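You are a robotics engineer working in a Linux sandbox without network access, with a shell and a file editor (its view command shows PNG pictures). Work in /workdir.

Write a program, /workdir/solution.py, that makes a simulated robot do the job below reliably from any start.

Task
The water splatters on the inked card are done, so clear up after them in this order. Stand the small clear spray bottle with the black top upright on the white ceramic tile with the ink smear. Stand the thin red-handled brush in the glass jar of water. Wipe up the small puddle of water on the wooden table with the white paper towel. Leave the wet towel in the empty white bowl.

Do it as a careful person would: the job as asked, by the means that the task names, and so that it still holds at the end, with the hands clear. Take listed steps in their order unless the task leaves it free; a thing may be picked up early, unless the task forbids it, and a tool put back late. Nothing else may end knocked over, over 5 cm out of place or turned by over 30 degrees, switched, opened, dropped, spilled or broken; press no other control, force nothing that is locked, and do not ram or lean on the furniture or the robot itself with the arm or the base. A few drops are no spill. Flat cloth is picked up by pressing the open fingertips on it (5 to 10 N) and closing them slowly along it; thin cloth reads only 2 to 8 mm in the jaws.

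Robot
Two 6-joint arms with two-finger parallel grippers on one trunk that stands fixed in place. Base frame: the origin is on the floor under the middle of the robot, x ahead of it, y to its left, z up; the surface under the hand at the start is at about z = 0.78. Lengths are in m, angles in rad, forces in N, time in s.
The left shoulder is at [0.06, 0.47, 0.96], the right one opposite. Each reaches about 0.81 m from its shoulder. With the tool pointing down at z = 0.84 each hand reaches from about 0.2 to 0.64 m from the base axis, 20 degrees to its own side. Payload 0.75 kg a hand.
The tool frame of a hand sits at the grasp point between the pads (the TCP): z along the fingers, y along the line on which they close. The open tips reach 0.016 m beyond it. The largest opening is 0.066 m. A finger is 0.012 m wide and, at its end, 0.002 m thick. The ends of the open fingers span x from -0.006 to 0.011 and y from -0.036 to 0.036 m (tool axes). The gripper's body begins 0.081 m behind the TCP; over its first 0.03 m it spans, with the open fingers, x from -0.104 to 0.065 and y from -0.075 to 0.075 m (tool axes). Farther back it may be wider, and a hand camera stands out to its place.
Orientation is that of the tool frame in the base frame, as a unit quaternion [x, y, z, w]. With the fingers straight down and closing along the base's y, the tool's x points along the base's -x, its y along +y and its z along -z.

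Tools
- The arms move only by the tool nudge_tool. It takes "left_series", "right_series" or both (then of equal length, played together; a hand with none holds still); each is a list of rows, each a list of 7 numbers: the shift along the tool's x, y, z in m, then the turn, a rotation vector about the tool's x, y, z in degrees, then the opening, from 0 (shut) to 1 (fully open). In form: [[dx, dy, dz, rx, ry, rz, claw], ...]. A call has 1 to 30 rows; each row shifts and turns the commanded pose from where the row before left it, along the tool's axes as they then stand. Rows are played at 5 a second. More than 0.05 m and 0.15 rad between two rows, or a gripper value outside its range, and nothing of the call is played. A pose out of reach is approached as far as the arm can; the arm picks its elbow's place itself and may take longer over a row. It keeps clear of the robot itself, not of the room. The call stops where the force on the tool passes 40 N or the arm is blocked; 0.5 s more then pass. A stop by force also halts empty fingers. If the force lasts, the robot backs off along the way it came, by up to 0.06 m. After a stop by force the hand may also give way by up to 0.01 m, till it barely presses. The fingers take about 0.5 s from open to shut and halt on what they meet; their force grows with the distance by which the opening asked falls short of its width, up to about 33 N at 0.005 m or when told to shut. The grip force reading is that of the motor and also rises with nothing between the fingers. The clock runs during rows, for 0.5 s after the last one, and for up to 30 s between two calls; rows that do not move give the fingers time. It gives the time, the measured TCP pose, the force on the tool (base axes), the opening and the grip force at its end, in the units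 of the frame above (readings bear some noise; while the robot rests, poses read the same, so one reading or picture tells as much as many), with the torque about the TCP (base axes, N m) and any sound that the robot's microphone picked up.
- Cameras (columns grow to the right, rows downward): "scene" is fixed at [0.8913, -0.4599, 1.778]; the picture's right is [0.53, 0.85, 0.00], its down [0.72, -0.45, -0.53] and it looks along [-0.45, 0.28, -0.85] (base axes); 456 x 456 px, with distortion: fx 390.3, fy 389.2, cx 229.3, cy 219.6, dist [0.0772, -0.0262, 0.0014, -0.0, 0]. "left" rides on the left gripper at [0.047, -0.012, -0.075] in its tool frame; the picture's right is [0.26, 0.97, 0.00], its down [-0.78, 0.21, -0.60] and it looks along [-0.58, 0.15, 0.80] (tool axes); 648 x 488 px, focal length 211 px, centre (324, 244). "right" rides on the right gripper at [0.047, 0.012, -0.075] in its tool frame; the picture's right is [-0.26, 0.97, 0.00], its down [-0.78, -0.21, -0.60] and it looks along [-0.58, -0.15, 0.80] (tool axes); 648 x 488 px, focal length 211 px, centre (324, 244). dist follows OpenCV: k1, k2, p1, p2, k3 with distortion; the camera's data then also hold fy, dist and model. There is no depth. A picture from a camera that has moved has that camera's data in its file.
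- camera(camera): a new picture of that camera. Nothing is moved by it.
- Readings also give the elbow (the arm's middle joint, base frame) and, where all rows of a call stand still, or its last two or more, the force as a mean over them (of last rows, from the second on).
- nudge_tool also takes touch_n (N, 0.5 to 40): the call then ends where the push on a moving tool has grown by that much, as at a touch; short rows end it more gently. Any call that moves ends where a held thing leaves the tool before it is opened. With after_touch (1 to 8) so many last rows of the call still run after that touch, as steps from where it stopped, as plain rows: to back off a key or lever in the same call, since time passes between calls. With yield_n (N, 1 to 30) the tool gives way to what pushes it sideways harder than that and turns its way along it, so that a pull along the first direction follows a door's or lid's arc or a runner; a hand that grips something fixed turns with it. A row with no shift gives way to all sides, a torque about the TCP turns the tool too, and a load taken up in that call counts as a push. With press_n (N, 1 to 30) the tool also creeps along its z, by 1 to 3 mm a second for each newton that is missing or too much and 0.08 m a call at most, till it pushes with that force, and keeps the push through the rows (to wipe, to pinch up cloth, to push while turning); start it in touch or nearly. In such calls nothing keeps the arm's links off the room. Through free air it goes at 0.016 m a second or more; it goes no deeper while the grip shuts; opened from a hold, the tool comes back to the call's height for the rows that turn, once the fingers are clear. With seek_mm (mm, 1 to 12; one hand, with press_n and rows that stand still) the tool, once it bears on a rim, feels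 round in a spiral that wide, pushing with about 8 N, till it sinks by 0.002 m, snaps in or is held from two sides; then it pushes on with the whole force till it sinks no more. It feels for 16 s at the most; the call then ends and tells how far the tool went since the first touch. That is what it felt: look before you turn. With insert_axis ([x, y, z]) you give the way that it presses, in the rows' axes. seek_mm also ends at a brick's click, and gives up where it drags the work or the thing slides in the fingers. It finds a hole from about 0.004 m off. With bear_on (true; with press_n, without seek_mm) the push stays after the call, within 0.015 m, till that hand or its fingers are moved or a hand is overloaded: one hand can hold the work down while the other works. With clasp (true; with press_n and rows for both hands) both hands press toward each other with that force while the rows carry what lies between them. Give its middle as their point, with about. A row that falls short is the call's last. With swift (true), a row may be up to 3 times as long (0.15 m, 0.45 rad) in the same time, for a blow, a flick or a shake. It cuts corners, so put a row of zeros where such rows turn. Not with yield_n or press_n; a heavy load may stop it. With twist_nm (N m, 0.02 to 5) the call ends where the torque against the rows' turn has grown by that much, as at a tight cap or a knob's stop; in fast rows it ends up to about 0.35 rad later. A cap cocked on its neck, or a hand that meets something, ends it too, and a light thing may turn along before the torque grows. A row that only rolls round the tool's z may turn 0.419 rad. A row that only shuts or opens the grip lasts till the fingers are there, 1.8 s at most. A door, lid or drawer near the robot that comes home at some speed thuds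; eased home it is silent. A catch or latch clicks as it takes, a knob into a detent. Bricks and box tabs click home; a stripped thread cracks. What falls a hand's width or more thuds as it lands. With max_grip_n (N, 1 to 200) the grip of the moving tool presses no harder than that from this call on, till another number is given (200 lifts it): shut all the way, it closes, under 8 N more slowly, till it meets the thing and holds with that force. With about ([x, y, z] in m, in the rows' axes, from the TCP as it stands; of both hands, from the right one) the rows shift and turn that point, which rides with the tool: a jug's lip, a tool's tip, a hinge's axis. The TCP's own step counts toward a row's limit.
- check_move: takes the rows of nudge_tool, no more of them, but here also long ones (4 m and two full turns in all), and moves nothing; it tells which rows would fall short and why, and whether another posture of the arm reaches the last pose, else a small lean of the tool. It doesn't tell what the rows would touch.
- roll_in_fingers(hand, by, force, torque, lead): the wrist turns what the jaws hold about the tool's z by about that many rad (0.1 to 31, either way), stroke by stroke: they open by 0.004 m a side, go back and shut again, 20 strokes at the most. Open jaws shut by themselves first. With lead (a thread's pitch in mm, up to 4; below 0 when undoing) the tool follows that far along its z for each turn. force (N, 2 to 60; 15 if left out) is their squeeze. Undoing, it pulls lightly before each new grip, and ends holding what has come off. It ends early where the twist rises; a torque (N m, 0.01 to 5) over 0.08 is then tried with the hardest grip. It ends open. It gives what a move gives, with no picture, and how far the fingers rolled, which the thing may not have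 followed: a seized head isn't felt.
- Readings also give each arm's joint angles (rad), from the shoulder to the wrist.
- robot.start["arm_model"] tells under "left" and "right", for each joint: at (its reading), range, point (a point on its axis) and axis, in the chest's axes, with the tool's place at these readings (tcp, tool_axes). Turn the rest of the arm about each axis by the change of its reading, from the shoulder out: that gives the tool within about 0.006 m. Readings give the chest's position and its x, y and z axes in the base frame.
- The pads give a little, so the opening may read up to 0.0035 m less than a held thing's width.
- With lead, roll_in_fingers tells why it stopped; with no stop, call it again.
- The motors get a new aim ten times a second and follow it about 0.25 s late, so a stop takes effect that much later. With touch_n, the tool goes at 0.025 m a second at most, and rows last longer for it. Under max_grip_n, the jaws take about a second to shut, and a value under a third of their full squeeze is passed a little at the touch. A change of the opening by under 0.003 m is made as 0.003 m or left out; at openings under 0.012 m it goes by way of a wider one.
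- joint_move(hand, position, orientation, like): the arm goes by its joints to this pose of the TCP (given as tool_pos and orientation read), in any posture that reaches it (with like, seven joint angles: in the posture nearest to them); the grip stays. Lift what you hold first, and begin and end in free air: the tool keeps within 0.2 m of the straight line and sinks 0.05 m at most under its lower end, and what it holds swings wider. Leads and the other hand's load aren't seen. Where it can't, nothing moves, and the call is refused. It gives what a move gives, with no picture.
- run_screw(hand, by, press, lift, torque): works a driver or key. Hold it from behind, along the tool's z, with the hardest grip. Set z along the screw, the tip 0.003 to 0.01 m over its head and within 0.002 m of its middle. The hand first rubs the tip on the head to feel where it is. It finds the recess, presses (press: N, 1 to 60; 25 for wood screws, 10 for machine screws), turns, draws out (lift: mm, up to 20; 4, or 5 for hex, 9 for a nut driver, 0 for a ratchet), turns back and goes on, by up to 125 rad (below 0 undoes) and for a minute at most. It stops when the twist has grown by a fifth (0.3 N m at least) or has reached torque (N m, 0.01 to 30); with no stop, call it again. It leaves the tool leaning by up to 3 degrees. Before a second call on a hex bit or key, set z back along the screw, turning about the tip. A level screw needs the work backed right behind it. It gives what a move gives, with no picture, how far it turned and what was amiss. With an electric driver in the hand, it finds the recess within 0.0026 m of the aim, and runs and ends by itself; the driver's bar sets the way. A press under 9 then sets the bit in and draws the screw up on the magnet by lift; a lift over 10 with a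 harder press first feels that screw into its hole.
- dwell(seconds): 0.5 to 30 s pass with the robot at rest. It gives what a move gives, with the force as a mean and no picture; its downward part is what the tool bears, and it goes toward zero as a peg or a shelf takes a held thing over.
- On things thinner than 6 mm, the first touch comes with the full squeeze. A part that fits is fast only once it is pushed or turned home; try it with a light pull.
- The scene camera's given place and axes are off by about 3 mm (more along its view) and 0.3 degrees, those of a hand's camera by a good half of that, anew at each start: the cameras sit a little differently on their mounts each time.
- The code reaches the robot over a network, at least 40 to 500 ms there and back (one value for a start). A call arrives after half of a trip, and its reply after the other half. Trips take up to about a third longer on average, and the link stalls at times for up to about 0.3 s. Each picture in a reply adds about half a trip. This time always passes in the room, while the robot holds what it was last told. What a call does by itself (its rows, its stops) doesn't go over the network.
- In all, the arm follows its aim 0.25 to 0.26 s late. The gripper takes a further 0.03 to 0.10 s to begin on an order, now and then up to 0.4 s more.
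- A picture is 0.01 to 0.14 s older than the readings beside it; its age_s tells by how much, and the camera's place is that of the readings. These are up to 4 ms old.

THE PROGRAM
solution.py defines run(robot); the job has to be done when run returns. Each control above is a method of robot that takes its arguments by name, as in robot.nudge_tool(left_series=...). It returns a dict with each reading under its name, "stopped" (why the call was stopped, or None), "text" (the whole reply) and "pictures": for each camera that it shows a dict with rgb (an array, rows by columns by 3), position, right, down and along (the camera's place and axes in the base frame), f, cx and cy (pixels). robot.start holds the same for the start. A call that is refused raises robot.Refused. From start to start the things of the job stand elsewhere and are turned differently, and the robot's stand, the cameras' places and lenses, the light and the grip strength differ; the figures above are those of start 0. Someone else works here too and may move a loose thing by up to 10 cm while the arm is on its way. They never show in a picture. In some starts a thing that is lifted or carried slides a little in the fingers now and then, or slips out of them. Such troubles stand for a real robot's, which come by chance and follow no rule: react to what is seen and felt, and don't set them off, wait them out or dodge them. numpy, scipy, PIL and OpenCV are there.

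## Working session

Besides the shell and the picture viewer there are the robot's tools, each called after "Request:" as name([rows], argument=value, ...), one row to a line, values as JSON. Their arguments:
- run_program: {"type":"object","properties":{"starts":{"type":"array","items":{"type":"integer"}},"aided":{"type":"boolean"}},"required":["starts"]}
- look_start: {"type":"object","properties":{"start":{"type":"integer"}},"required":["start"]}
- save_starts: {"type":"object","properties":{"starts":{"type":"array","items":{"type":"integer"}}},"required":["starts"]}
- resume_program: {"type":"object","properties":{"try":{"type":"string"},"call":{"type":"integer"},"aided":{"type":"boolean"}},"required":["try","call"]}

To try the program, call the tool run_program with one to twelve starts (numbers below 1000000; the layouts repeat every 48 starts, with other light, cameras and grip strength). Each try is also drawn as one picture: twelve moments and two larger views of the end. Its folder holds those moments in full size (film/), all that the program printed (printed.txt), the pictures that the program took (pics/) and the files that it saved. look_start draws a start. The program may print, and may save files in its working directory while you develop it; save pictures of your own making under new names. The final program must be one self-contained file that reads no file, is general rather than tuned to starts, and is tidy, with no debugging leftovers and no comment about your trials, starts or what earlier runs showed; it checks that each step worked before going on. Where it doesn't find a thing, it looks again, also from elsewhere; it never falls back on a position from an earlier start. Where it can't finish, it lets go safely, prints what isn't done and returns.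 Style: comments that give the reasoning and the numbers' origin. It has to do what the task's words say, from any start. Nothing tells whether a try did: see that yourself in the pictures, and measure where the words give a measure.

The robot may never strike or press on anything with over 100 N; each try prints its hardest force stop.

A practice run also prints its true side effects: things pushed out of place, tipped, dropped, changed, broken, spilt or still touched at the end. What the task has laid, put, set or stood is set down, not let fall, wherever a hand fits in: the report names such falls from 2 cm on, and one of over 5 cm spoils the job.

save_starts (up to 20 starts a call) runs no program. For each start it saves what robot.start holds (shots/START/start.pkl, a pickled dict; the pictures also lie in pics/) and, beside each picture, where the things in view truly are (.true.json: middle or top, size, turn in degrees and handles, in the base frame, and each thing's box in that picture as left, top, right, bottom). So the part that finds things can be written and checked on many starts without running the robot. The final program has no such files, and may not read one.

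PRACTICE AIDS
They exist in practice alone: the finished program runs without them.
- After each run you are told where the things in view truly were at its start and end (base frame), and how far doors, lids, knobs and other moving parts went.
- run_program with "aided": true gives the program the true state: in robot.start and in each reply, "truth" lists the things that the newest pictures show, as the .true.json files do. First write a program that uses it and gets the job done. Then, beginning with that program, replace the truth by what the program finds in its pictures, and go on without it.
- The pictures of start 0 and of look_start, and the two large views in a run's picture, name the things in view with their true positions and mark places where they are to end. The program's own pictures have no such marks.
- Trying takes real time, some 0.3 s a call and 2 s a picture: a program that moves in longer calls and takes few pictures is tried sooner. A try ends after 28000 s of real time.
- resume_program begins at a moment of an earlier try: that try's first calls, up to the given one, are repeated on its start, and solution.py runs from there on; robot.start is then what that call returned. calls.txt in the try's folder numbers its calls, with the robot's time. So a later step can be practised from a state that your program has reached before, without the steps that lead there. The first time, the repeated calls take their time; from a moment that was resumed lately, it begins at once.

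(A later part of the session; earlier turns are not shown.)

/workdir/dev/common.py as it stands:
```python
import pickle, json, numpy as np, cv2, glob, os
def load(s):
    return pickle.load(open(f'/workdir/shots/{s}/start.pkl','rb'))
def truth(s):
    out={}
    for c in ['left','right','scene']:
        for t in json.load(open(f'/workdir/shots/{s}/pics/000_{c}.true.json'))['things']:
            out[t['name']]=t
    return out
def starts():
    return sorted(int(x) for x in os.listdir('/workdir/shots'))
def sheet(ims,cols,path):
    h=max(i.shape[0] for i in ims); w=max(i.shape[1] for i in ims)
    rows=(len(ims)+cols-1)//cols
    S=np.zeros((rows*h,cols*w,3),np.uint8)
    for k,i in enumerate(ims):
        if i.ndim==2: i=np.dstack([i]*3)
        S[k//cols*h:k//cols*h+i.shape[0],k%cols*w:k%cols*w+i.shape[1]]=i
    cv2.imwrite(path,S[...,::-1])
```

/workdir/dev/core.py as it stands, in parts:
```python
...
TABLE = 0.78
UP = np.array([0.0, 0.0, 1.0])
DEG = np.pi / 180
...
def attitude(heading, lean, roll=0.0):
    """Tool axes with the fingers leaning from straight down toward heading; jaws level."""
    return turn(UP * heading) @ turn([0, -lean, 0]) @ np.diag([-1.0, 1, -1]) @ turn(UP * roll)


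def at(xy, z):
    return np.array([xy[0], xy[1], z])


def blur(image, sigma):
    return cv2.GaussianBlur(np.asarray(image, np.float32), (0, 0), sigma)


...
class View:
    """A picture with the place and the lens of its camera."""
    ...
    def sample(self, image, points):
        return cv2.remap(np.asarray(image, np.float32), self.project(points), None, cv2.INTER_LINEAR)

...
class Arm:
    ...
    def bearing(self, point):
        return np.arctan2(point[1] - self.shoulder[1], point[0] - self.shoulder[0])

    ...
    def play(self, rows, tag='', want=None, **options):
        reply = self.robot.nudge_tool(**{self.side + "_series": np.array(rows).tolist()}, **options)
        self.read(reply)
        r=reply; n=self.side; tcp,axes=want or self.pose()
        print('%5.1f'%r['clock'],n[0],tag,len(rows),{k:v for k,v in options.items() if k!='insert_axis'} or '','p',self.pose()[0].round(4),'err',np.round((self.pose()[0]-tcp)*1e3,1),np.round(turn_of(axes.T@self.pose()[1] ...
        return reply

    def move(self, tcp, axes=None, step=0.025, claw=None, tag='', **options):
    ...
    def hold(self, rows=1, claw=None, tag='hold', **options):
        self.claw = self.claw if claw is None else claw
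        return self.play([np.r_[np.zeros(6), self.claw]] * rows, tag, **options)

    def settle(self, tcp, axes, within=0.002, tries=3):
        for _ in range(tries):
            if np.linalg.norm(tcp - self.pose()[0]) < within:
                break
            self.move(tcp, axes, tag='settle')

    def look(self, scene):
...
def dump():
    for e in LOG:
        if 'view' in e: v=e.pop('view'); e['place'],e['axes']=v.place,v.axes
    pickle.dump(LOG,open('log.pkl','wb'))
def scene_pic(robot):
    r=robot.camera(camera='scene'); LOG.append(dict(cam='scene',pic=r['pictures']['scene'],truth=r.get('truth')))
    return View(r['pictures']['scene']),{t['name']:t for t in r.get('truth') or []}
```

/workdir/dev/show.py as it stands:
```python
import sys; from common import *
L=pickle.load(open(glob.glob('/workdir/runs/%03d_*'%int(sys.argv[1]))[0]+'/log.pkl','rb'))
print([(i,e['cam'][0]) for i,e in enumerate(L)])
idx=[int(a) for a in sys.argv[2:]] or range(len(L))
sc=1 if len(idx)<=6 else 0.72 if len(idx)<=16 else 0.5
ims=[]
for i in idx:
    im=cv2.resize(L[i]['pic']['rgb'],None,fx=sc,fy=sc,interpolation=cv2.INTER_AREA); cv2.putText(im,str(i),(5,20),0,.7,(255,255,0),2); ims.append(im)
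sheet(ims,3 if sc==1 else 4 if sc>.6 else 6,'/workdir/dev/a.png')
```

Request:
run_program(starts=[0], aided=true)

```text
start 0: the program ran to its end; ended at 122 s after 68 calls; force stops 0; side effects: none; picture: runs/009_start0/film.png
truly, at the start (base frame, m): mister bottle middle [0.42, -0.2, 0.831], turned -90.0 degrees; palette tile middle [0.718, -0.301, 0.783], turned 151.0 degrees; round brush middle [0.313, -0.357, 0.784], turned 97.0 degrees; water jar middle [0.426, -0.385, 0.823], turned -146.0 degrees; paper towel middle [0.62, -0.104, 0.784], its own corners [[0.525, -0.026, 0.785], [0.512, -0.163, 0.784], [0.716, -0.183, 0.785], [0.729, -0.046, 0.787]], 100% lying open; water dish middle [0.317, 0.305, 0.803], turned -84.0 degrees; spray button middle [0.42, -0.2, 0.904], slid to -0.0 (shut 0.0, open 0.006); spray top middle [0.42, -0.2, 0.843], turned -90.0 degrees; heat tool switch middle [0.65, -0.43, 0.834], slid to 0.0 (shut 0.0, open 0.012); card offcut middle [0.566, 0.237, 0.783], its own corners [[0.578, 0.281, 0.783], [0.522, 0.225, 0.783], [0.554, 0.193, 0.783], [0.61, 0.25, 0.783]], 100% lying open
truly, at the end (base frame, m): mister bottle middle [0.42, -0.2, 0.831], turned -92.0 degrees; palette tile middle [0.718, -0.301, 0.783], turned 151.0 degrees; round brush middle [0.313, -0.357, 0.784], turned 97.0 degrees; water jar middle [0.426, -0.385, 0.823], turned -146.0 degrees; paper towel middle [0.304, 0.303, 0.794], its own corners [[0.273, 0.282, 0.785], [0.288, 0.272, 0.819], [0.356, 0.325, 0.805], [0.298, 0.349, 0.795]], 21% lying open; water dish middle [0.317, 0.305, 0.803], turned -84.0 degrees; spray button middle [0.42, -0.2, 0.904], slid to -0.0 (shut 0.0, open 0.006); spray top middle [0.42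, -0.2, 0.843], turned -92.0 degrees; card offcut middle [0.566, 0.237, 0.783], its own corners [[0.578, 0.281, 0.783], [0.522, 0.225, 0.783], [0.554, 0.193, 0.783], [0.61, 0.25, 0.783]], 100% lying open; heat tool switch middle [0.65, -0.43, 0.834], slid to 0.0 (shut 0.0, open 0.012); heat tool middle [0.687, -0.43, 0.805], turned -90.0 degrees; ink pad lid middle [0.59, 0.318, 0.8], turned 73.0 degrees; ink pad middle [0.59, 0.318, 0.792], turned 73.0 degrees; craft sheet middle [0.721, 0.106, 0.783], its own corners [[0.541, 0.185, 0.783], [0.574, -0.025, 0.784], [0.901, 0.026, 0.783], [0.868, 0.237, 0.783]], 100% lying open; inked card middle [0.721, 0.109, 0.784], its own corners [[0.641, 0.146, 0.785], [0.664, 0.041, 0.786], [0.801, 0.071, 0.786], [0.778, 0.177, 0.785]], 100% lying open; grid mat middle [0.742, 0.115, 0.781], turned -90.0 degrees
truly, parts that move: spray button slides from 0 (shut) to 6 (open) mm: -0 at the start, -0 to -0 on the way, -0 at the end; heat tool switch slides from 0 (shut) to 12 (open) mm: 0 at the start, 0 to 0 on the way, 0 at the end; embossing press lever turns from -18 (shut) to 0 (open) degrees: -18 at the start, -18 to -18 on the way, -18 at the end
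```

```bash
cd /workdir/dev; grep -v -E "look|^ *$" ../runs/009_start0/printed.txt | sed -e 's/ q \[[^]]*\]//' -e 's/  */ /g' | cut -c1-200; python3 show.py 9 4 5 6 7 8 10 13 14 15 17 18 19 20 21 23 24
```

```text
 6.4 l 23 p [0.2512 0.6017 1.095 ] err [ 1.2 1.7 -5. ] [0.7 0.8 0. ] F [-7. -6. -7.] o 0.066 0.1 
lean 33.07069345553099
 10.1 r 15 p [ 0.6206 -0.1028 0.9459] err [0.6 1.2 1.9] [-0.2 0.1 0.5] F [-22. -13. -3.] o 0.066 0.0 
 11.7 r 5 p [ 0.621 -0.1074 0.8424] err [ 1. -3.4 -1.6] [ 0. 0. -0.3] F [4. 3. 6.] o 0.066 0.0 
 13.1 r settle 1 p [ 0.6202 -0.1038 0.8446] err [0.2 0.2 0.6] [ 0.5 -0.1 -0.3] F [24. 14. -5.] o 0.066 0.0 
 15.1 r 7 p [ 0.618 -0.1021 0.8046] err [-2. 1.9 -1.4] [-0.3 0.2 0.3] F [4. 3. 6.] o 0.066 0.0 
 17.2 r hold 8 {'press_n': 6} p [ 0.6202 -0.1005 0.7979] err [0. 0. 0.] [0. 0. 0.] F [-3. -2. 8.] o 0.066 0.1 
 22.4 r 11 {'press_n': 6} p [ 0.6224 -0.0982 0.798 ] err [0. 0. 0.] [0. 0. 0.] F [-7. -5. 11.] o 0.0021 33.1 
 24.0 r 5 p [ 0.6181 -0.1046 0.8338] err [ -1.9 -0.6 -10.2] [ 0.3 1. -0.5] F [ 6. 4. -7.] o 0.0021 33.3 
 29.2 l 23 p [0.3698 0.2005 0.9792] err [-0.2 0.5 -0.8] [-0.4 0.5 -0.1] F [-10. 9. -1.] o 0.066 0.0 
 31.4 r 5 p [ 0.6191 -0.1041 0.9511] err [-0.9 -0.1 -2.9] [-0.3 0.5 0.2] F [-1. 0. -9.] o 0.0021 33.1 
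 34.1 r 11 p [ 0.3686 -0.1205 0.9293] err [-1.4 -0.5 -0.7] [ 0.5 -0.1 -0.5] F [13. 11. -2.] o 0.0021 33.2 
 36.9 r 11 p [ 0.3718 -0.1184 0.8042] err [1.8 1.6 2.2] [-0.2 -0. 0.5] F [4. 2. 5.] o 0.0021 33.0 
 38.3 r hold 4 {'press_n': 3} p [ 0.3717 -0.1172 0.7983] err [0. 0. 0.] [0. 0. 0.] F [2. 1. 7.] o 0.0021 32.8 
 44.7 r 29 {'press_n': 3} p [ 0.3776 -0.1016 0.7976] err [0. 0. 0.] [0. 0. 0.] F [11. 14. 13.] o 0.0021 32.5 
 47.0 r 6 p [ 0.3656 -0.1295 0.9156] err [ -4.4 -9.5 -14.4] [-0.2 3.2 0.1] F [ 1. -0. -9.] o 0.0021 33.5 
TOWEL [[0.362, -0.133, 0.905], [[0.275, -0.105, 0.904], [0.332, -0.2, 0.967], [0.444, -0.129, 0.874], [0.395, -0.081, 0.865]], 0.967, 0.48]
 48.4 r 1 p [ 0.3709 -0.1166 0.9321] err [0.9 3.4 2.1] [ 0. -0.5 -0.3] F [ 7. 6. -5.] o 0.0021 33.3 
 51.2 r 11 p [ 0.3687 -0.1221 0.8002] err [-1.3 -2.1 -1.8] [-0.4 0.6 0.4] F [4. 1. 6.] o 0.0021 32.9 
 52.6 r hold 4 {'press_n': 3} p [ 0.3696 -0.1206 0.7974] err [0. 0. 0.] [0. 0. 0.] F [2. 0. 9.] o 0.0021 33.2 
 58.9 r 29 {'press_n': 3} p [ 0.3748 -0.1065 0.7972] err [0. 0. 0.] [0. 0. 0.] F [12. 14. 12.] o 0.0021 32.6 
 61.1 r 6 p [ 0.3665 -0.127 0.919 ] err [ -3.5 -7. -11. ] [ 0.3 3.1 -0.1] F [ -0. -1. -10.] o 0.0021 32.6 
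TOWEL [[0.363, -0.135, 0.901], [[0.312, -0.114, 0.852], [0.315, -0.183, 0.958], [0.435, -0.15, 0.865], [0.399, -0.094, 0.868]], 0.958, 0.35]
 62.3 r 1 p [ 0.3691 -0.1186 0.9322] err [-0.9 1.4 2.2] [-0.5 -0.3 0.3] F [ 3. 4. -6.] o 0.0021 33.0 
 65.2 r 11 p [ 0.3692 -0.1232 0.798 ] err [-0.8 -3.2 -4. ] [-0.1 0.1 -0.1] F [ 1. -1. 8.] o 0.0021 33.1 
 66.5 r hold 4 {'press_n': 3} p [ 0.3695 -0.1214 0.798 ] err [0. 0. 0.] [0. 0. 0.] F [ 1. -0. 11.] o 0.0021 32.9 
 72.9 r 29 {'press_n': 3} p [ 0.3748 -0.1073 0.7971] err [0. 0. 0.] [0. 0. 0.] F [12. 13. 13.] o 0.0021 32.5 
 75.0 r 6 p [ 0.3684 -0.1291 0.9179] err [ -1.6 -9.1 -12.1] [0.1 3. 0.6] F [ 1. -0. -10.] o 0.0021 33.0 
TOWEL [[0.366, -0.136, 0.902], [[0.333, -0.118, 0.856], [0.322, -0.17, 0.959], [0.434, -0.15, 0.864], [0.391, -0.097, 0.882]], 0.959, 0.29]
 77.2 r 5 p [ 0.3978 -0.0205 0.8987] err [-2.2 -0.5 -1.3] [-0.1 0.2 -0.2] F [-10. -16. 0.] o 0.0021 32.3 
 79.8 r 10 p [ 0.4009 -0.0191 0.8066] err [0.9 0.9 1.6] [-0.3 -0.2 -0.1] F [2. 4. 6.] o 0.0021 33.2 
 81.2 r hold 3 p [ 0.4017 -0.0196 0.8057] err [0. 0. 0.] [0. 0. 0.] F [3. 3. 5.] o 0.0331 0.1 
 83.4 r 8 p [ 0.4022 -0.0192 0.9787] err [ 2.2 0.8 -1.3] [0.1 0. 0.3] F [ 0. 1. -10.] o 0.0331 0.0 
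 86.2 r 11 p [ 0.3665 -0.2713 0.9788] err [-3.5 -1.3 -1.2] [-0.8 -0.4 0.1] F [14. 9. 1.] o 0.066 0.1 
TOWEL [[0.4, -0.029, 0.794], [[0.365, -0.005, 0.78], [0.361, -0.064, 0.848], [0.484, -0.032, 0.784], [0.427, 0.015, 0.785]], 0.848, 0.35]
 89.4 l 10 p [ 0.3964 -0.0286 0.9362] err [-3.6 0.4 -3.8] [0.1 0.9 0.2] F [-13. 21. -2.] o 0.066 0.1 
 90.8 l 4 p [ 0.4034 -0.0272 0.8412] err [3.4 1.8 1.2] [-0.2 -0.2 0.2] F [-1. -1. 6.] o 0.066 0.1 
 92.0 l settle 1 p [ 0.3998 -0.029 0.8384] err [-0.2 -0. -1.6] [ 0.5 -0.1 -0.2] F [-3. 6. 4.] o 0.066 0.0 
 94.0 l 7 p [ 0.3994 -0.0294 0.8024] err [-0.6 -0.4 0.4] [-0.4 0. -0. ] F [0. 0. 6.] o 0.066 0.1 
 96.2 l hold 8 {'press_n': 6} p [ 0.399 -0.0308 0.8027] err [0. 0. 0.] [0. 0. 0.] F [-0. 2. 12.] o 0.066 0.1 
104.9 l 11 {'press_n': 6} p [ 0.4039 -0.0308 0.8034] err [0. 0. 0.] [0. 0. 0.] F [-1. 3. 11.] o 0.0032 33.0 
106.3 l 4 p [ 0.3962 -0.0288 0.8322] err [-3.8 0.2 -7.8] [ 0.8 1.1 -0.2] F [-0. 0. -9.] o 0.003 33.3 
107.8 l 5 p [ 0.3998 -0.0289 0.9394] err [-0.2 0.1 -0.6] [-0.3 -0.2 0.1] F [ 1. -2. -8.] o 0.003 33.0 
TOWEL [[0.399, -0.029, 0.921], [[0.365, -0.025, 0.907], [0.375, -0.036, 0.951], [0.452, -0.043, 0.907], [0.42, 0.01, 0.909]], 0.951, 0.19]
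112.0 l 14 p [0.3135 0.306 0.9577] err [-3.5 1. -2.3] [ 0.2 0.3 -0.3] F [10. -9. -1.] o 0.003 32.7 
TOWEL [[0.303, 0.308, 0.946], [[0.273, 0.29, 0.938], [0.297, 0.283, 0.975], [0.35, 0.33, 0.925], [0.296, 0.353, 0.943]], 0.975, 0.18]
115.5 l 12 p [0.3179 0.3045 0.8152] err [ 0.9 -0.5 0.2] [-0. -0.3 -0.2] F [ 3. -0. 6.] o 0.003 33.4 
116.9 l hold 3 p [0.317 0.3052 0.8129] err [0. 0. 0.] [0. 0. 0.] F [ 2. -1. 6.] o 0.026 0.0 
118.6 l 6 p [0.3186 0.3057 0.9613] err [1.6 0.7 1.3] [ 0.2 -0.3 0.3] F [ 1. -1. -8.] o 0.026 0.0 
TOWEL [[0.304, 0.303, 0.794], [[0.273, 0.282, 0.785], [0.288, 0.272, 0.819], [0.356, 0.325, 0.805], [0.298, 0.349, 0.795]], 0.819, 0.21]
121.9 l 11 p [0.3503 0.0484 0.9318] err [ 0.3 -1.6 1.8] [-0.1 -0.1 -0.1] F [-7. 13. -1.] o 0.066 0.0 
[(0, 'l'), (1, 'r'), (2, 's'), (3, 'r'), (4, 'l'), (5, 'l'), (6, 's'), (7, 'l'), (8, 'l'), (9, 's'), (10, 'l'), (11, 'l'), (12, 's'), (13, 'l'), (14, 'r'), (15, 's'), (16, 'l'), (17, 's'), (18, 'r'), (19, 'l'), (20, 's'), (21, 'l'), (22, 's'), (23, 'l'), (24, 'l')]
```

View /workdir/dev/a.png

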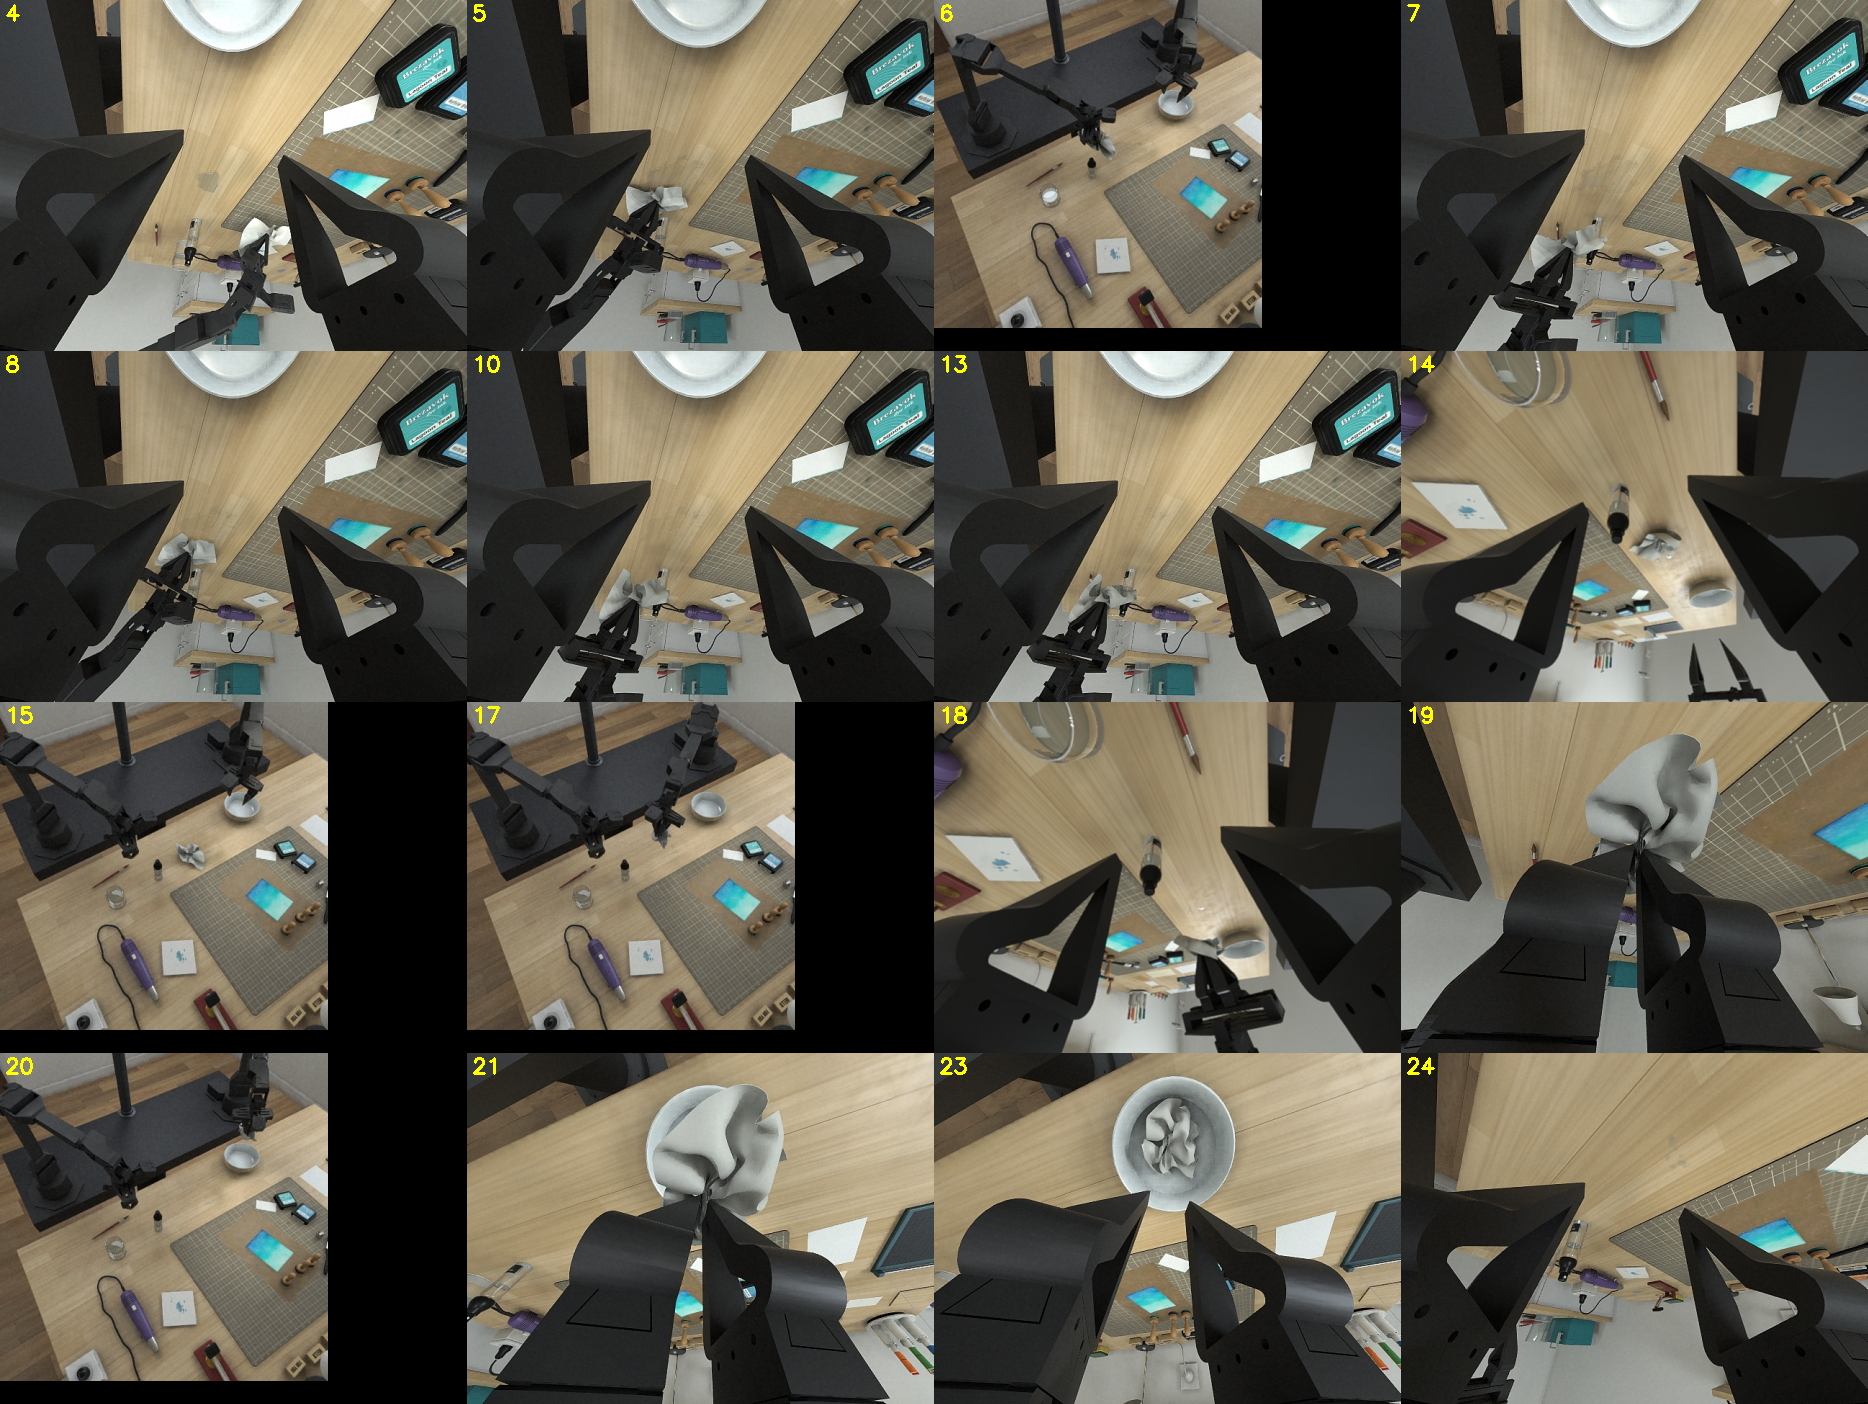

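```bash
cd /workdir/dev; cat >> common.py <<'E'
def run_log(n,start=None):
    d=glob.glob('/workdir/runs/%03d_start%s'%(n,'*' if start is None else start))[0]
    return pickle.load(open(d+'/log.pkl','rb'))
def view_of(e,View):
    v=View(e['pic'])
    if 'place' in e: v.place,v.axes=e['place'],e['axes']
    return v
def grid(c,half,res,z=0.78):
    a=np.arange(-half,half,res); X,Y=np.meshgrid(c[0]+a,c[1]+a,indexing='ij'); return np.dstack([X,Y,np.full_like(X,z)])
E
python3 -c "
from common import *; from core import *
L=run_log(9); M=run_log(6); ims=[];b=[]
for e,c in [(L[i],(0.4,-0.02)) for i in (4,7,10,13,24)]+[(M[20],(0.4,0.18))]:
    v=view_of(e,View); T=v.sample(v.rgb,grid(c,0.1,0.00066)); ims.append(T.astype(np.uint8))
    s=np.log(T[...,0]+1)-np.log(T[...,2]+1); s=blur(s,1); b.append((128+600*(s/np.median(s)-1)).clip(0,255).astype(np.uint8))
sheet(ims+b,6,'a.png')
"
```

```text
(no output)
```

View /workdir/dev/a.png

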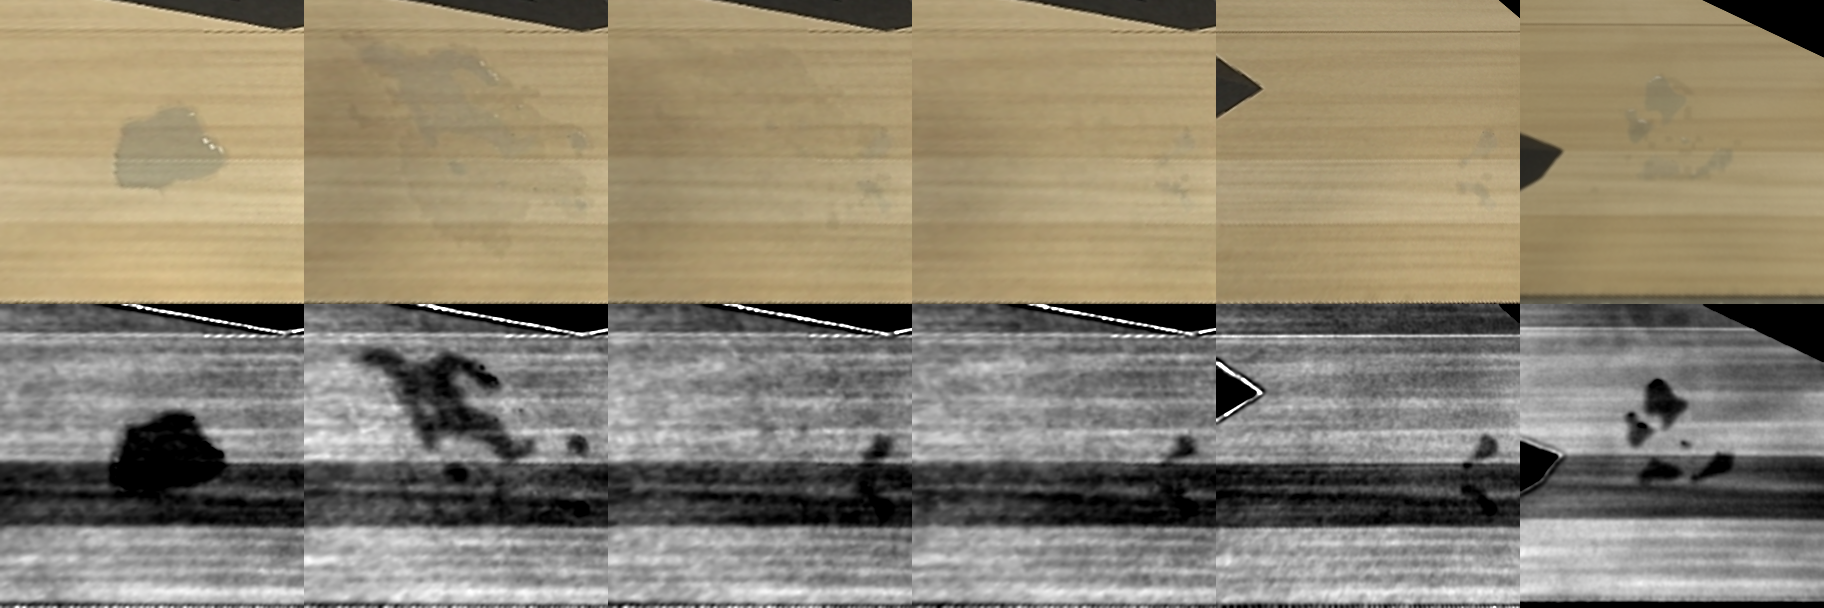

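```bash
cd /workdir/dev; cat > e4.py <<'E'
def run(robot):
    try: main(robot)
    finally: dump(); print(' '*3000)
def tw(robot,*n):
    sc,T=scene_pic(robot)
    for k in n: print('TRUE',T.get(k))
    return sc,T
def main(robot):
    R=Arm(robot,'right'); L=Arm(robot,'left')
    sc=View(robot.start['pictures']['scene']); L.look(sc); R.look(sc)
    T={t['name']:t for t in robot.start['truth']}
    L.move(np.array([0.35,0.1,1.1]),attitude(-90*DEG,50*DEG))
    R.move(np.array([0.35,-0.15,1.0]),attitude(0,0)); L.look(sc); R.look(sc)
    R.move(np.array([0.35,-0.15,1.0]),attitude(-90*DEG,0)); L.look(sc); R.look(sc)
    L.move(np.array([0.33,0.2,0.95]),attitude(-80*DEG,10*DEG)); L.look(sc)
    b=at(T['mister bottle']['centre'],0.848); t=at(T['palette tile']['centre'],0.855)
    A=attitude(10*DEG,50*DEG)
    R.move(b-0.1*A[:,2]+UP*0.06,attitude(10*DEG,20*DEG)); R.look(sc)
    R.move(b-0.06*A[:,2],A); R.look(sc)
    R.move(b,A,step=0.01); R.settle(b,A); R.look(sc)
    R.hold(3,claw=0,max_grip_n=20); R.look(sc); L.look(sc)
    R.move(b+UP*0.06,A,step=0.01); tw(robot,'mister bottle'); R.look(sc)
    A=attitude(15*DEG,50*DEG)
    R.move(t+UP*0.05,A); tw(robot,'mister bottle'); R.look(sc)
    R.move(t+UP*0.015,A,step=0.006)
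    R.move(t-UP*0.015,A,step=0.002,touch_n=4); tw(robot,'mister bottle'); R.look(sc)
    R.play([np.r_[np.zeros(6),x] for x in (0.5,0.6,0.8,1)]); R.claw=1
    R.move(t-0.07*A[:,2],A,step=0.01); tw(robot,'mister bottle'); R.look(sc)
    R.move(t-0.1*A[:,2]+UP*0.1,A)
    br=T['round brush']; yaw=br['yaw']*DEG; d=np.array([np.cos(yaw),np.sin(yaw),0]); g=at(br['centre'],TABLE)-0.028*d
    A=attitude(yaw+np.pi,-25*DEG); g=g-A@[0.0,0,0.013]+UP*0.0055
    R.move(g+UP*0.2,attitude(yaw+np.pi,0)); R.look(sc)
    R.move(g+UP*0.05,A,claw=0.5); R.look(sc)
    R.move(g+UP*0.015,A,step=0.006); R.look(sc)
    R.move(g-UP*0.015,A,step=0.002,touch_n=3); R.look(sc)
    R.hold(3,claw=0,max_grip_n=200); R.look(sc)
    R.move(g+UP*0.06,A,step=0.01);  tw(robot,'round brush'); R.look(sc)
    R.move(g+UP*0.22,A)
    j=at(T['water jar']['centre'],0.787); tip=A.T@(at(br['centre'],0.784)+0.086*d-g); print(tip)
    B=attitude(R.bearing(j),45*DEG); u=B[:,2]*[1,1,0]; u/=np.linalg.norm(u)
    e=j-0.012*u-B@tip
    R.move(e+UP*0.11-0.09*u,B); R.look(sc); tw(robot,'round brush'); L.look(sc)
    R.move(e+UP*0.10,B); R.look(sc); tw(robot,'round brush'); L.look(sc)
    R.move(e+UP*0.004,B,step=0.008); R.look(sc); tw(robot,'round brush'); L.look(sc)
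    R.play([np.r_[np.zeros(6),x] for x in (0.15,0.2,0.3,0.4)]); R.claw=0.4
    R.move(e+UP*0.004-0.08*B[:,2],B,step=0.01); R.look(sc); tw(robot,'round brush'); L.look(sc)
E
cat core.py e4.py > ../solution.py
```

```text
(no output)
```

Request:
run_program(starts=[5], aided=true)

```text
start 5: the program ran to its end; ended at 82 s after 66 calls; force stops 0; side effects: none; picture: runs/010_start5/film.png
truly, at the start (base frame, m): mister bottle middle [0.42, -0.05, 0.831], turned -90.0 degrees; palette tile middle [0.638, -0.125, 0.783], turned -4.0 degrees; round brush middle [0.363, -0.38, 0.784], turned 135.0 degrees; water jar middle [0.415, -0.2, 0.823], turned -111.0 degrees; paper towel middle [0.62, 0.046, 0.784], its own corners [[0.525, 0.124, 0.785], [0.512, -0.013, 0.784], [0.716, -0.032, 0.785], [0.729, 0.105, 0.787]], 100% lying open; water dish middle [0.317, 0.475, 0.803], turned -129.0 degrees; spray button middle [0.42, -0.05, 0.904], slid to -0.0 (shut 0.0, open 0.006); spray top middle [0.42, -0.05, 0.843], turned -90.0 degrees; heat tool switch middle [0.65, -0.28, 0.834], slid to 0.0 (shut 0.0, open 0.012); card offcut middle [0.566, 0.387, 0.783], its own corners [[0.578, 0.431, 0.783], [0.522, 0.375, 0.783], [0.554, 0.343, 0.783], [0.61, 0.4, 0.783]], 100% lying open; heat tool middle [0.687, -0.28, 0.805], turned -90.0 degrees
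truly, at the end (base frame, m): mister bottle middle [0.638, -0.131, 0.838], turned -88.0 degrees; palette tile middle [0.638, -0.125, 0.783], turned -4.0 degrees; round brush middle [0.311, -0.31, 0.784], turned 135.0 degrees; water jar middle [0.415, -0.2, 0.823], turned -111.0 degrees; paper towel middle [0.62, 0.046, 0.784], its own corners [[0.525, 0.124, 0.785], [0.512, -0.013, 0.784], [0.716, -0.032, 0.785], [0.729, 0.105, 0.787]], 100% lying open; water dish middle [0.317, 0.475, 0.803], turned -129.0 degrees; spray button middle [0.638, -0.131, 0.911], slid to -0.0 (shut 0.0, open 0.006); spray top middle [0.638, -0.131, 0.85], turned -88.0 degrees; heat tool switch middle [0.65, -0.28, 0.834], slid to 0.0 (shut 0.0, open 0.012); heat tool middle [0.687, -0.28, 0.805], turned -90.0 degrees; card offcut middle [0.566, 0.387, 0.783], its own corners [[0.578, 0.431, 0.783], [0.522, 0.375, 0.783], [0.554, 0.343, 0.783], [0.61, 0.4, 0.783]], 100% lying open; ink pad lid middle [0.59, 0.468, 0.8], turned 73.0 degrees; heat tool cord middle [0.722, -0.398, 0.807]; ink pad middle [0.59, 0.468, 0.792], turned 73.0 degrees; craft sheet middle [0.721, 0.256, 0.783], its own corners [[0.541, 0.335, 0.783], [0.574, 0.125, 0.784], [0.901, 0.177, 0.783], [0.868, 0.387, 0.783]], 100% lying open; inked card middle [0.721, 0.259, 0.784], its own corners [[0.641, 0.297, 0.785], [0.664, 0.191, 0.786], [0.801, 0.221, 0.786], [0.778, 0.327, 0.785]], 100% lying open
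truly, parts that move: spray button slides from 0 (shut) to 6 (open) mm: -0 at the start, -0 to -0 on the way, -0 at the end; heat tool switch slides from 0 (shut) to 12 (open) mm: 0 at the start, 0 to 0 on the way, 0 at the end; embossing press lever turns from -18 (shut) to 0 (open) degrees: -18 at the start, -18 to -18 on the way, -18 at the end
```

```bash
cd /workdir/dev; grep -v -E "^ *$" ../runs/010_start5/printed.txt | sed -e 's/ q \[[^]]*\]//' -e 's/  */ /g' -e "s/'size[^]]*\]//" -e "s/, 'box.*//" | cut -c1-170 | sed -n '12,62p'; python3 show.py 10 2 4 6 7 8 9 10 11 13 15 17 20 21 22 24 26
```

```text
 21.2 r 20 p [ 0.3402 -0.0672 0.9699] err [-4.3 -3.9 -2.4] [ 0.8 0.6 -0.4] F [-2. -4. 4.] o 0.0659 0.2 
 look right match 0.72 [0.6 0.9 3.5] [ 0.5 -0.2 -0. ] chi 2.6
 24.3 r 10 p [ 0.3775 -0.0578 0.8884] err [2.8 0.2 1.8] [-0.2 -0.3 0.3] F [-0. 2. 6.] o 0.0659 0.0 
 look right match 0.71 [-1.5 3.1 3.4] [0.3 0.3 0.2] chi 3.6
 27.2 r 7 p [ 0.4205 -0.0491 0.8488] err [0.5 0.9 0.8] [-0.4 -0.1 0.2] F [ -7. -13. 4.] o 0.0659 0.0 
 look right match 0.62 [-2.5 0.5 3. ] [-0.4 0.9 0. ] chi 5.4
 30.2 r hold 3 {'max_grip_n': 20} p [ 0.4199 -0.0489 0.8486] err [0. 0. 0.] [0. 0. 0.] F [-5. -9. 4.] o 0.0285 19.7 
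 look right match 0.67 [-1.1 -0.8 3. ] [0.1 0.6 0.1] chi 3.2
 look left match 0.91 [ 0.8 -1.4 2.3] [0.1 0.4 0.1] chi 1.6
 32.9 r 6 p [ 0.4197 -0.0517 0.9055] err [-0.3 -1.7 -2.5] [0.5 0.7 0.1] F [ 1. 0. -10.] o 0.0281 17.7 
TRUE {'name': 'mister bottle', 'centre': [0.42, -0.052, 0.889], , 'yaw': -93.0, 'tilt': 1, 'foot_top_z': [0.837, 0.94]}
 look right match 0.69 [ 1.5 -2.5 -0.5] [ 0. -0.1 0.5] chi 2.8
 36.0 r 10 p [ 0.6367 -0.1218 0.9081] err [-1.3 3.2 3.1] [-0.1 0.2 -0.1] F [-17. -11. 2.] o 0.0281 17.9 
TRUE {'name': 'mister bottle', 'centre': [0.637, -0.129, 0.888], , 'yaw': -88.0, 'tilt': 1, 'foot_top_z': [0.836, 0.94]}
 look right match 0.70 [-3.1 -4.8 -6.4] [-1.2 -1.3 0.1] chi 18.5
 38.4 r 6 p [ 0.6393 -0.1261 0.8689] err [ 1.3 -1.1 -1.1] [-0.1 -0.5 -0.5] F [2. 3. 5.] o 0.0281 18.0 
 39.6 r 15 {'touch_n': 4} p [ 0.637 -0.1266 0.862 ] err [-1. -1.6 22. ] [-0.2 0.5 -0.4] F [-2. -3. -2.] o 0.0281 17.6 stopped in row 3 (right hand): the force on the tool
TRUE {'name': 'mister bottle', 'centre': [0.638, -0.131, 0.845], , 'yaw': -88.0, 'tilt': 1, 'foot_top_z': [0.793, 0.897]}
 look right match 0.70 [-0.5 -2. -3.7] [-0.6 -1.2 0.5] chi 11.8
 41.8 r 4 p [ 0.6354 -0.1297 0.858 ] err [0. 0. 0.] [0. 0. 0.] F [-5. -4. -3.] o 0.0659 0.2 
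 43.8 r 7 p [ 0.5889 -0.1365 0.9189] err [ 2.7 2.4 19. ] [-0.3 -1.9 0.4] F [17. 11. -6.] o 0.0659 0.0 
TRUE {'name': 'mister bottle', 'centre': [0.638, -0.131, 0.838], , 'yaw': -88.0, 'tilt': 0, 'foot_top_z': [0.787, 0.89]}
 look right match 0.78 [-5.6 0.2 -2.4] [-0.4 -1.4 -0.3] chi 13.3
 46.0 r 5 p [ 0.5627 -0.1453 1.0195] err [-1.3 -0.5 0.2] [ 0.2 -0.3 0.2] F [ 0. 2. -8.] o 0.0659 0.0 
 49.6 r 15 p [ 0.389 -0.4066 0.9956] err [ 2.4 -2.9 -1.7] [-0. 0.8 -0.2] F [14. 4. 1.] o 0.0659 0.0 
 look right match 0.69 [-2.4 0.7 -1.7] [-0.7 0.2 -0.3] chi 3.1
 52.0 r 6 p [ 0.3859 -0.4013 0.8479] err [-0.7 2.4 0.7] [-0.2 -0.3 0.1] F [-2. 1. 6.] o 0.0331 0.1 
 look right match 0.76 [-4. -1.5 0.1] [-0.1 -0.1 0.4] chi 4.6
 54.5 r 7 p [ 0.3879 -0.4036 0.8131] err [1.2 0.1 0.8] [-0.2 -0.1 0.1] F [3. 2. 7.] o 0.0331 0.2 
 look right match 0.05 [-1.8 -0.6 0.1] [-0.2 -0.1 0.4] chi 2.0
 57.8 r 16 {'touch_n': 3} p [ 0.3854 -0.4047 0.7954] err [-1.3 -1. 13.2] [-0.2 0. 0.2] F [-1. 0. -1.] o 0.0331 0.0 stopped in row 11 (right hand): the force on the tool c
 look right match 0.05 [-1.8 -0.1 0.4] [-0.2 -0.1 0.5] chi 2.5
 59.6 r hold 3 {'max_grip_n': 200} p [ 0.3832 -0.4045 0.7963] err [0. 0. 0.] [0. 0. 0.] F [-4. 1. -0.] o 0.0 24.8 
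 look right match 0.12 [-1.5 -0.6 0.1] [-0.2 -0.1 0.3] chi 1.5
 62.0 r 7 p [ 0.3893 -0.404 0.8607] err [ 2.7 -0.3 3.4] [ 0.1 -0.6 -0.5] F [ 0. -0. -10.] o 0.0 26.2 
TRUE {'name': 'round brush', 'centre': [0.311, -0.31, 0.784], , 'yaw': 135.0, 'tilt': 22, 'foot_top_z': [0.778, 0.789]}
 look right match 0.20 [-1.3 -0.3 0.4] [-0.1 -0. 0.4] chi 1.4
 64.6 r 7 p [ 0.388 -0.4052 1.0156] err [ 1.4 -1.5 -1.7] [-0. -0. 0.6] F [ 1. 1. -8.] o 0.0 25.8 
[ 0.1027 -0. 0.0625]
 69.4 r 21 p [ 0.3511 -0.2435 1.0174] err [-5.3 1.1 3.6] [ 0.1 -0.2 -0.5] F [11. 7. 3.] o 0.0 26.1 
 look right match 0.68 [2.1 1.8 1.6] [-0.1 0.1 -0.1] chi 1.6
TRUE {'name': 'round brush', 'centre': [0.311, -0.31, 0.784], , 'yaw': 135.0, 'tilt': 22, 'foot_top_z': [0.778, 0.789]}
 look left match 0.87 [ 0.6 -0.7 1.8] [-0. 0.4 0.1] chi 1.0
 71.8 r 4 p [ 0.4297 -0.1905 1.0021] err [ 1.7 -0.5 -1.7] [-0.2 -0. -0.1] F [-11. -7. -1.] o 0.0 25.9 
 look right match 0.81 [ 1.8 -0.7 -0.9] [0.1 0.1 0.3] chi 1.4
TRUE {'name': 'round brush', 'centre': [0.311, -0.31, 0.784], , 'yaw': 135.0, 'tilt': 22, 'foot_top_z': [0.778, 0.789]}
 look left match 0.87 [ 0.5 -0.6 1.4] [-0. 0.3 0. ] chi 0.7
 76.0 r 12 p [ 0.4275 -0.1878 0.9087] err [-0.5 2.3 0.8] [-0.3 0. -0.2] F [ 3. -2. 7.] o 0.0 25.7 
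 look right match 0.65 [1.4 0.8 0.4] [-0. 0.4 0.3] chi 1.8
TRUE {'name': 'round brush', 'centre': [0.311, -0.31, 0.784], , 'yaw': 135.0, 'tilt': 22, 'foot_top_z': [0.778, 0.789]}
 look left match 0.88 [ 0.4 -0.5 1.1] [-0. 0.2 0. ] chi 0.4
[(0, 'l'), (1, 'r'), (2, 'l'), (3, 'r'), (4, 'l'), (5, 'r'), (6, 'l'), (7, 'r'), (8, 'r'), (9, 'r'), (10, 'r'), (11, 'l'), (12, 's'), (13, 'r'), (14, 's'), (15, 'r'), (16, 's'), (17, 'r'), (18, 's'), (19, 'r'), (20, 'r'), (21, 'r'), (22, 'r'), (23, 'r'), (24, 'r'), (25, 's'), (26, 'r'), (27, 'r'), (28, 's'), (29, 'l'), (30, 'r'), (31, 's'), (32, 'l'), (33, 'r'), (34, 's'), (35, 'l'), (36, 'r'), (37, 's'), (38, 'l')]
```

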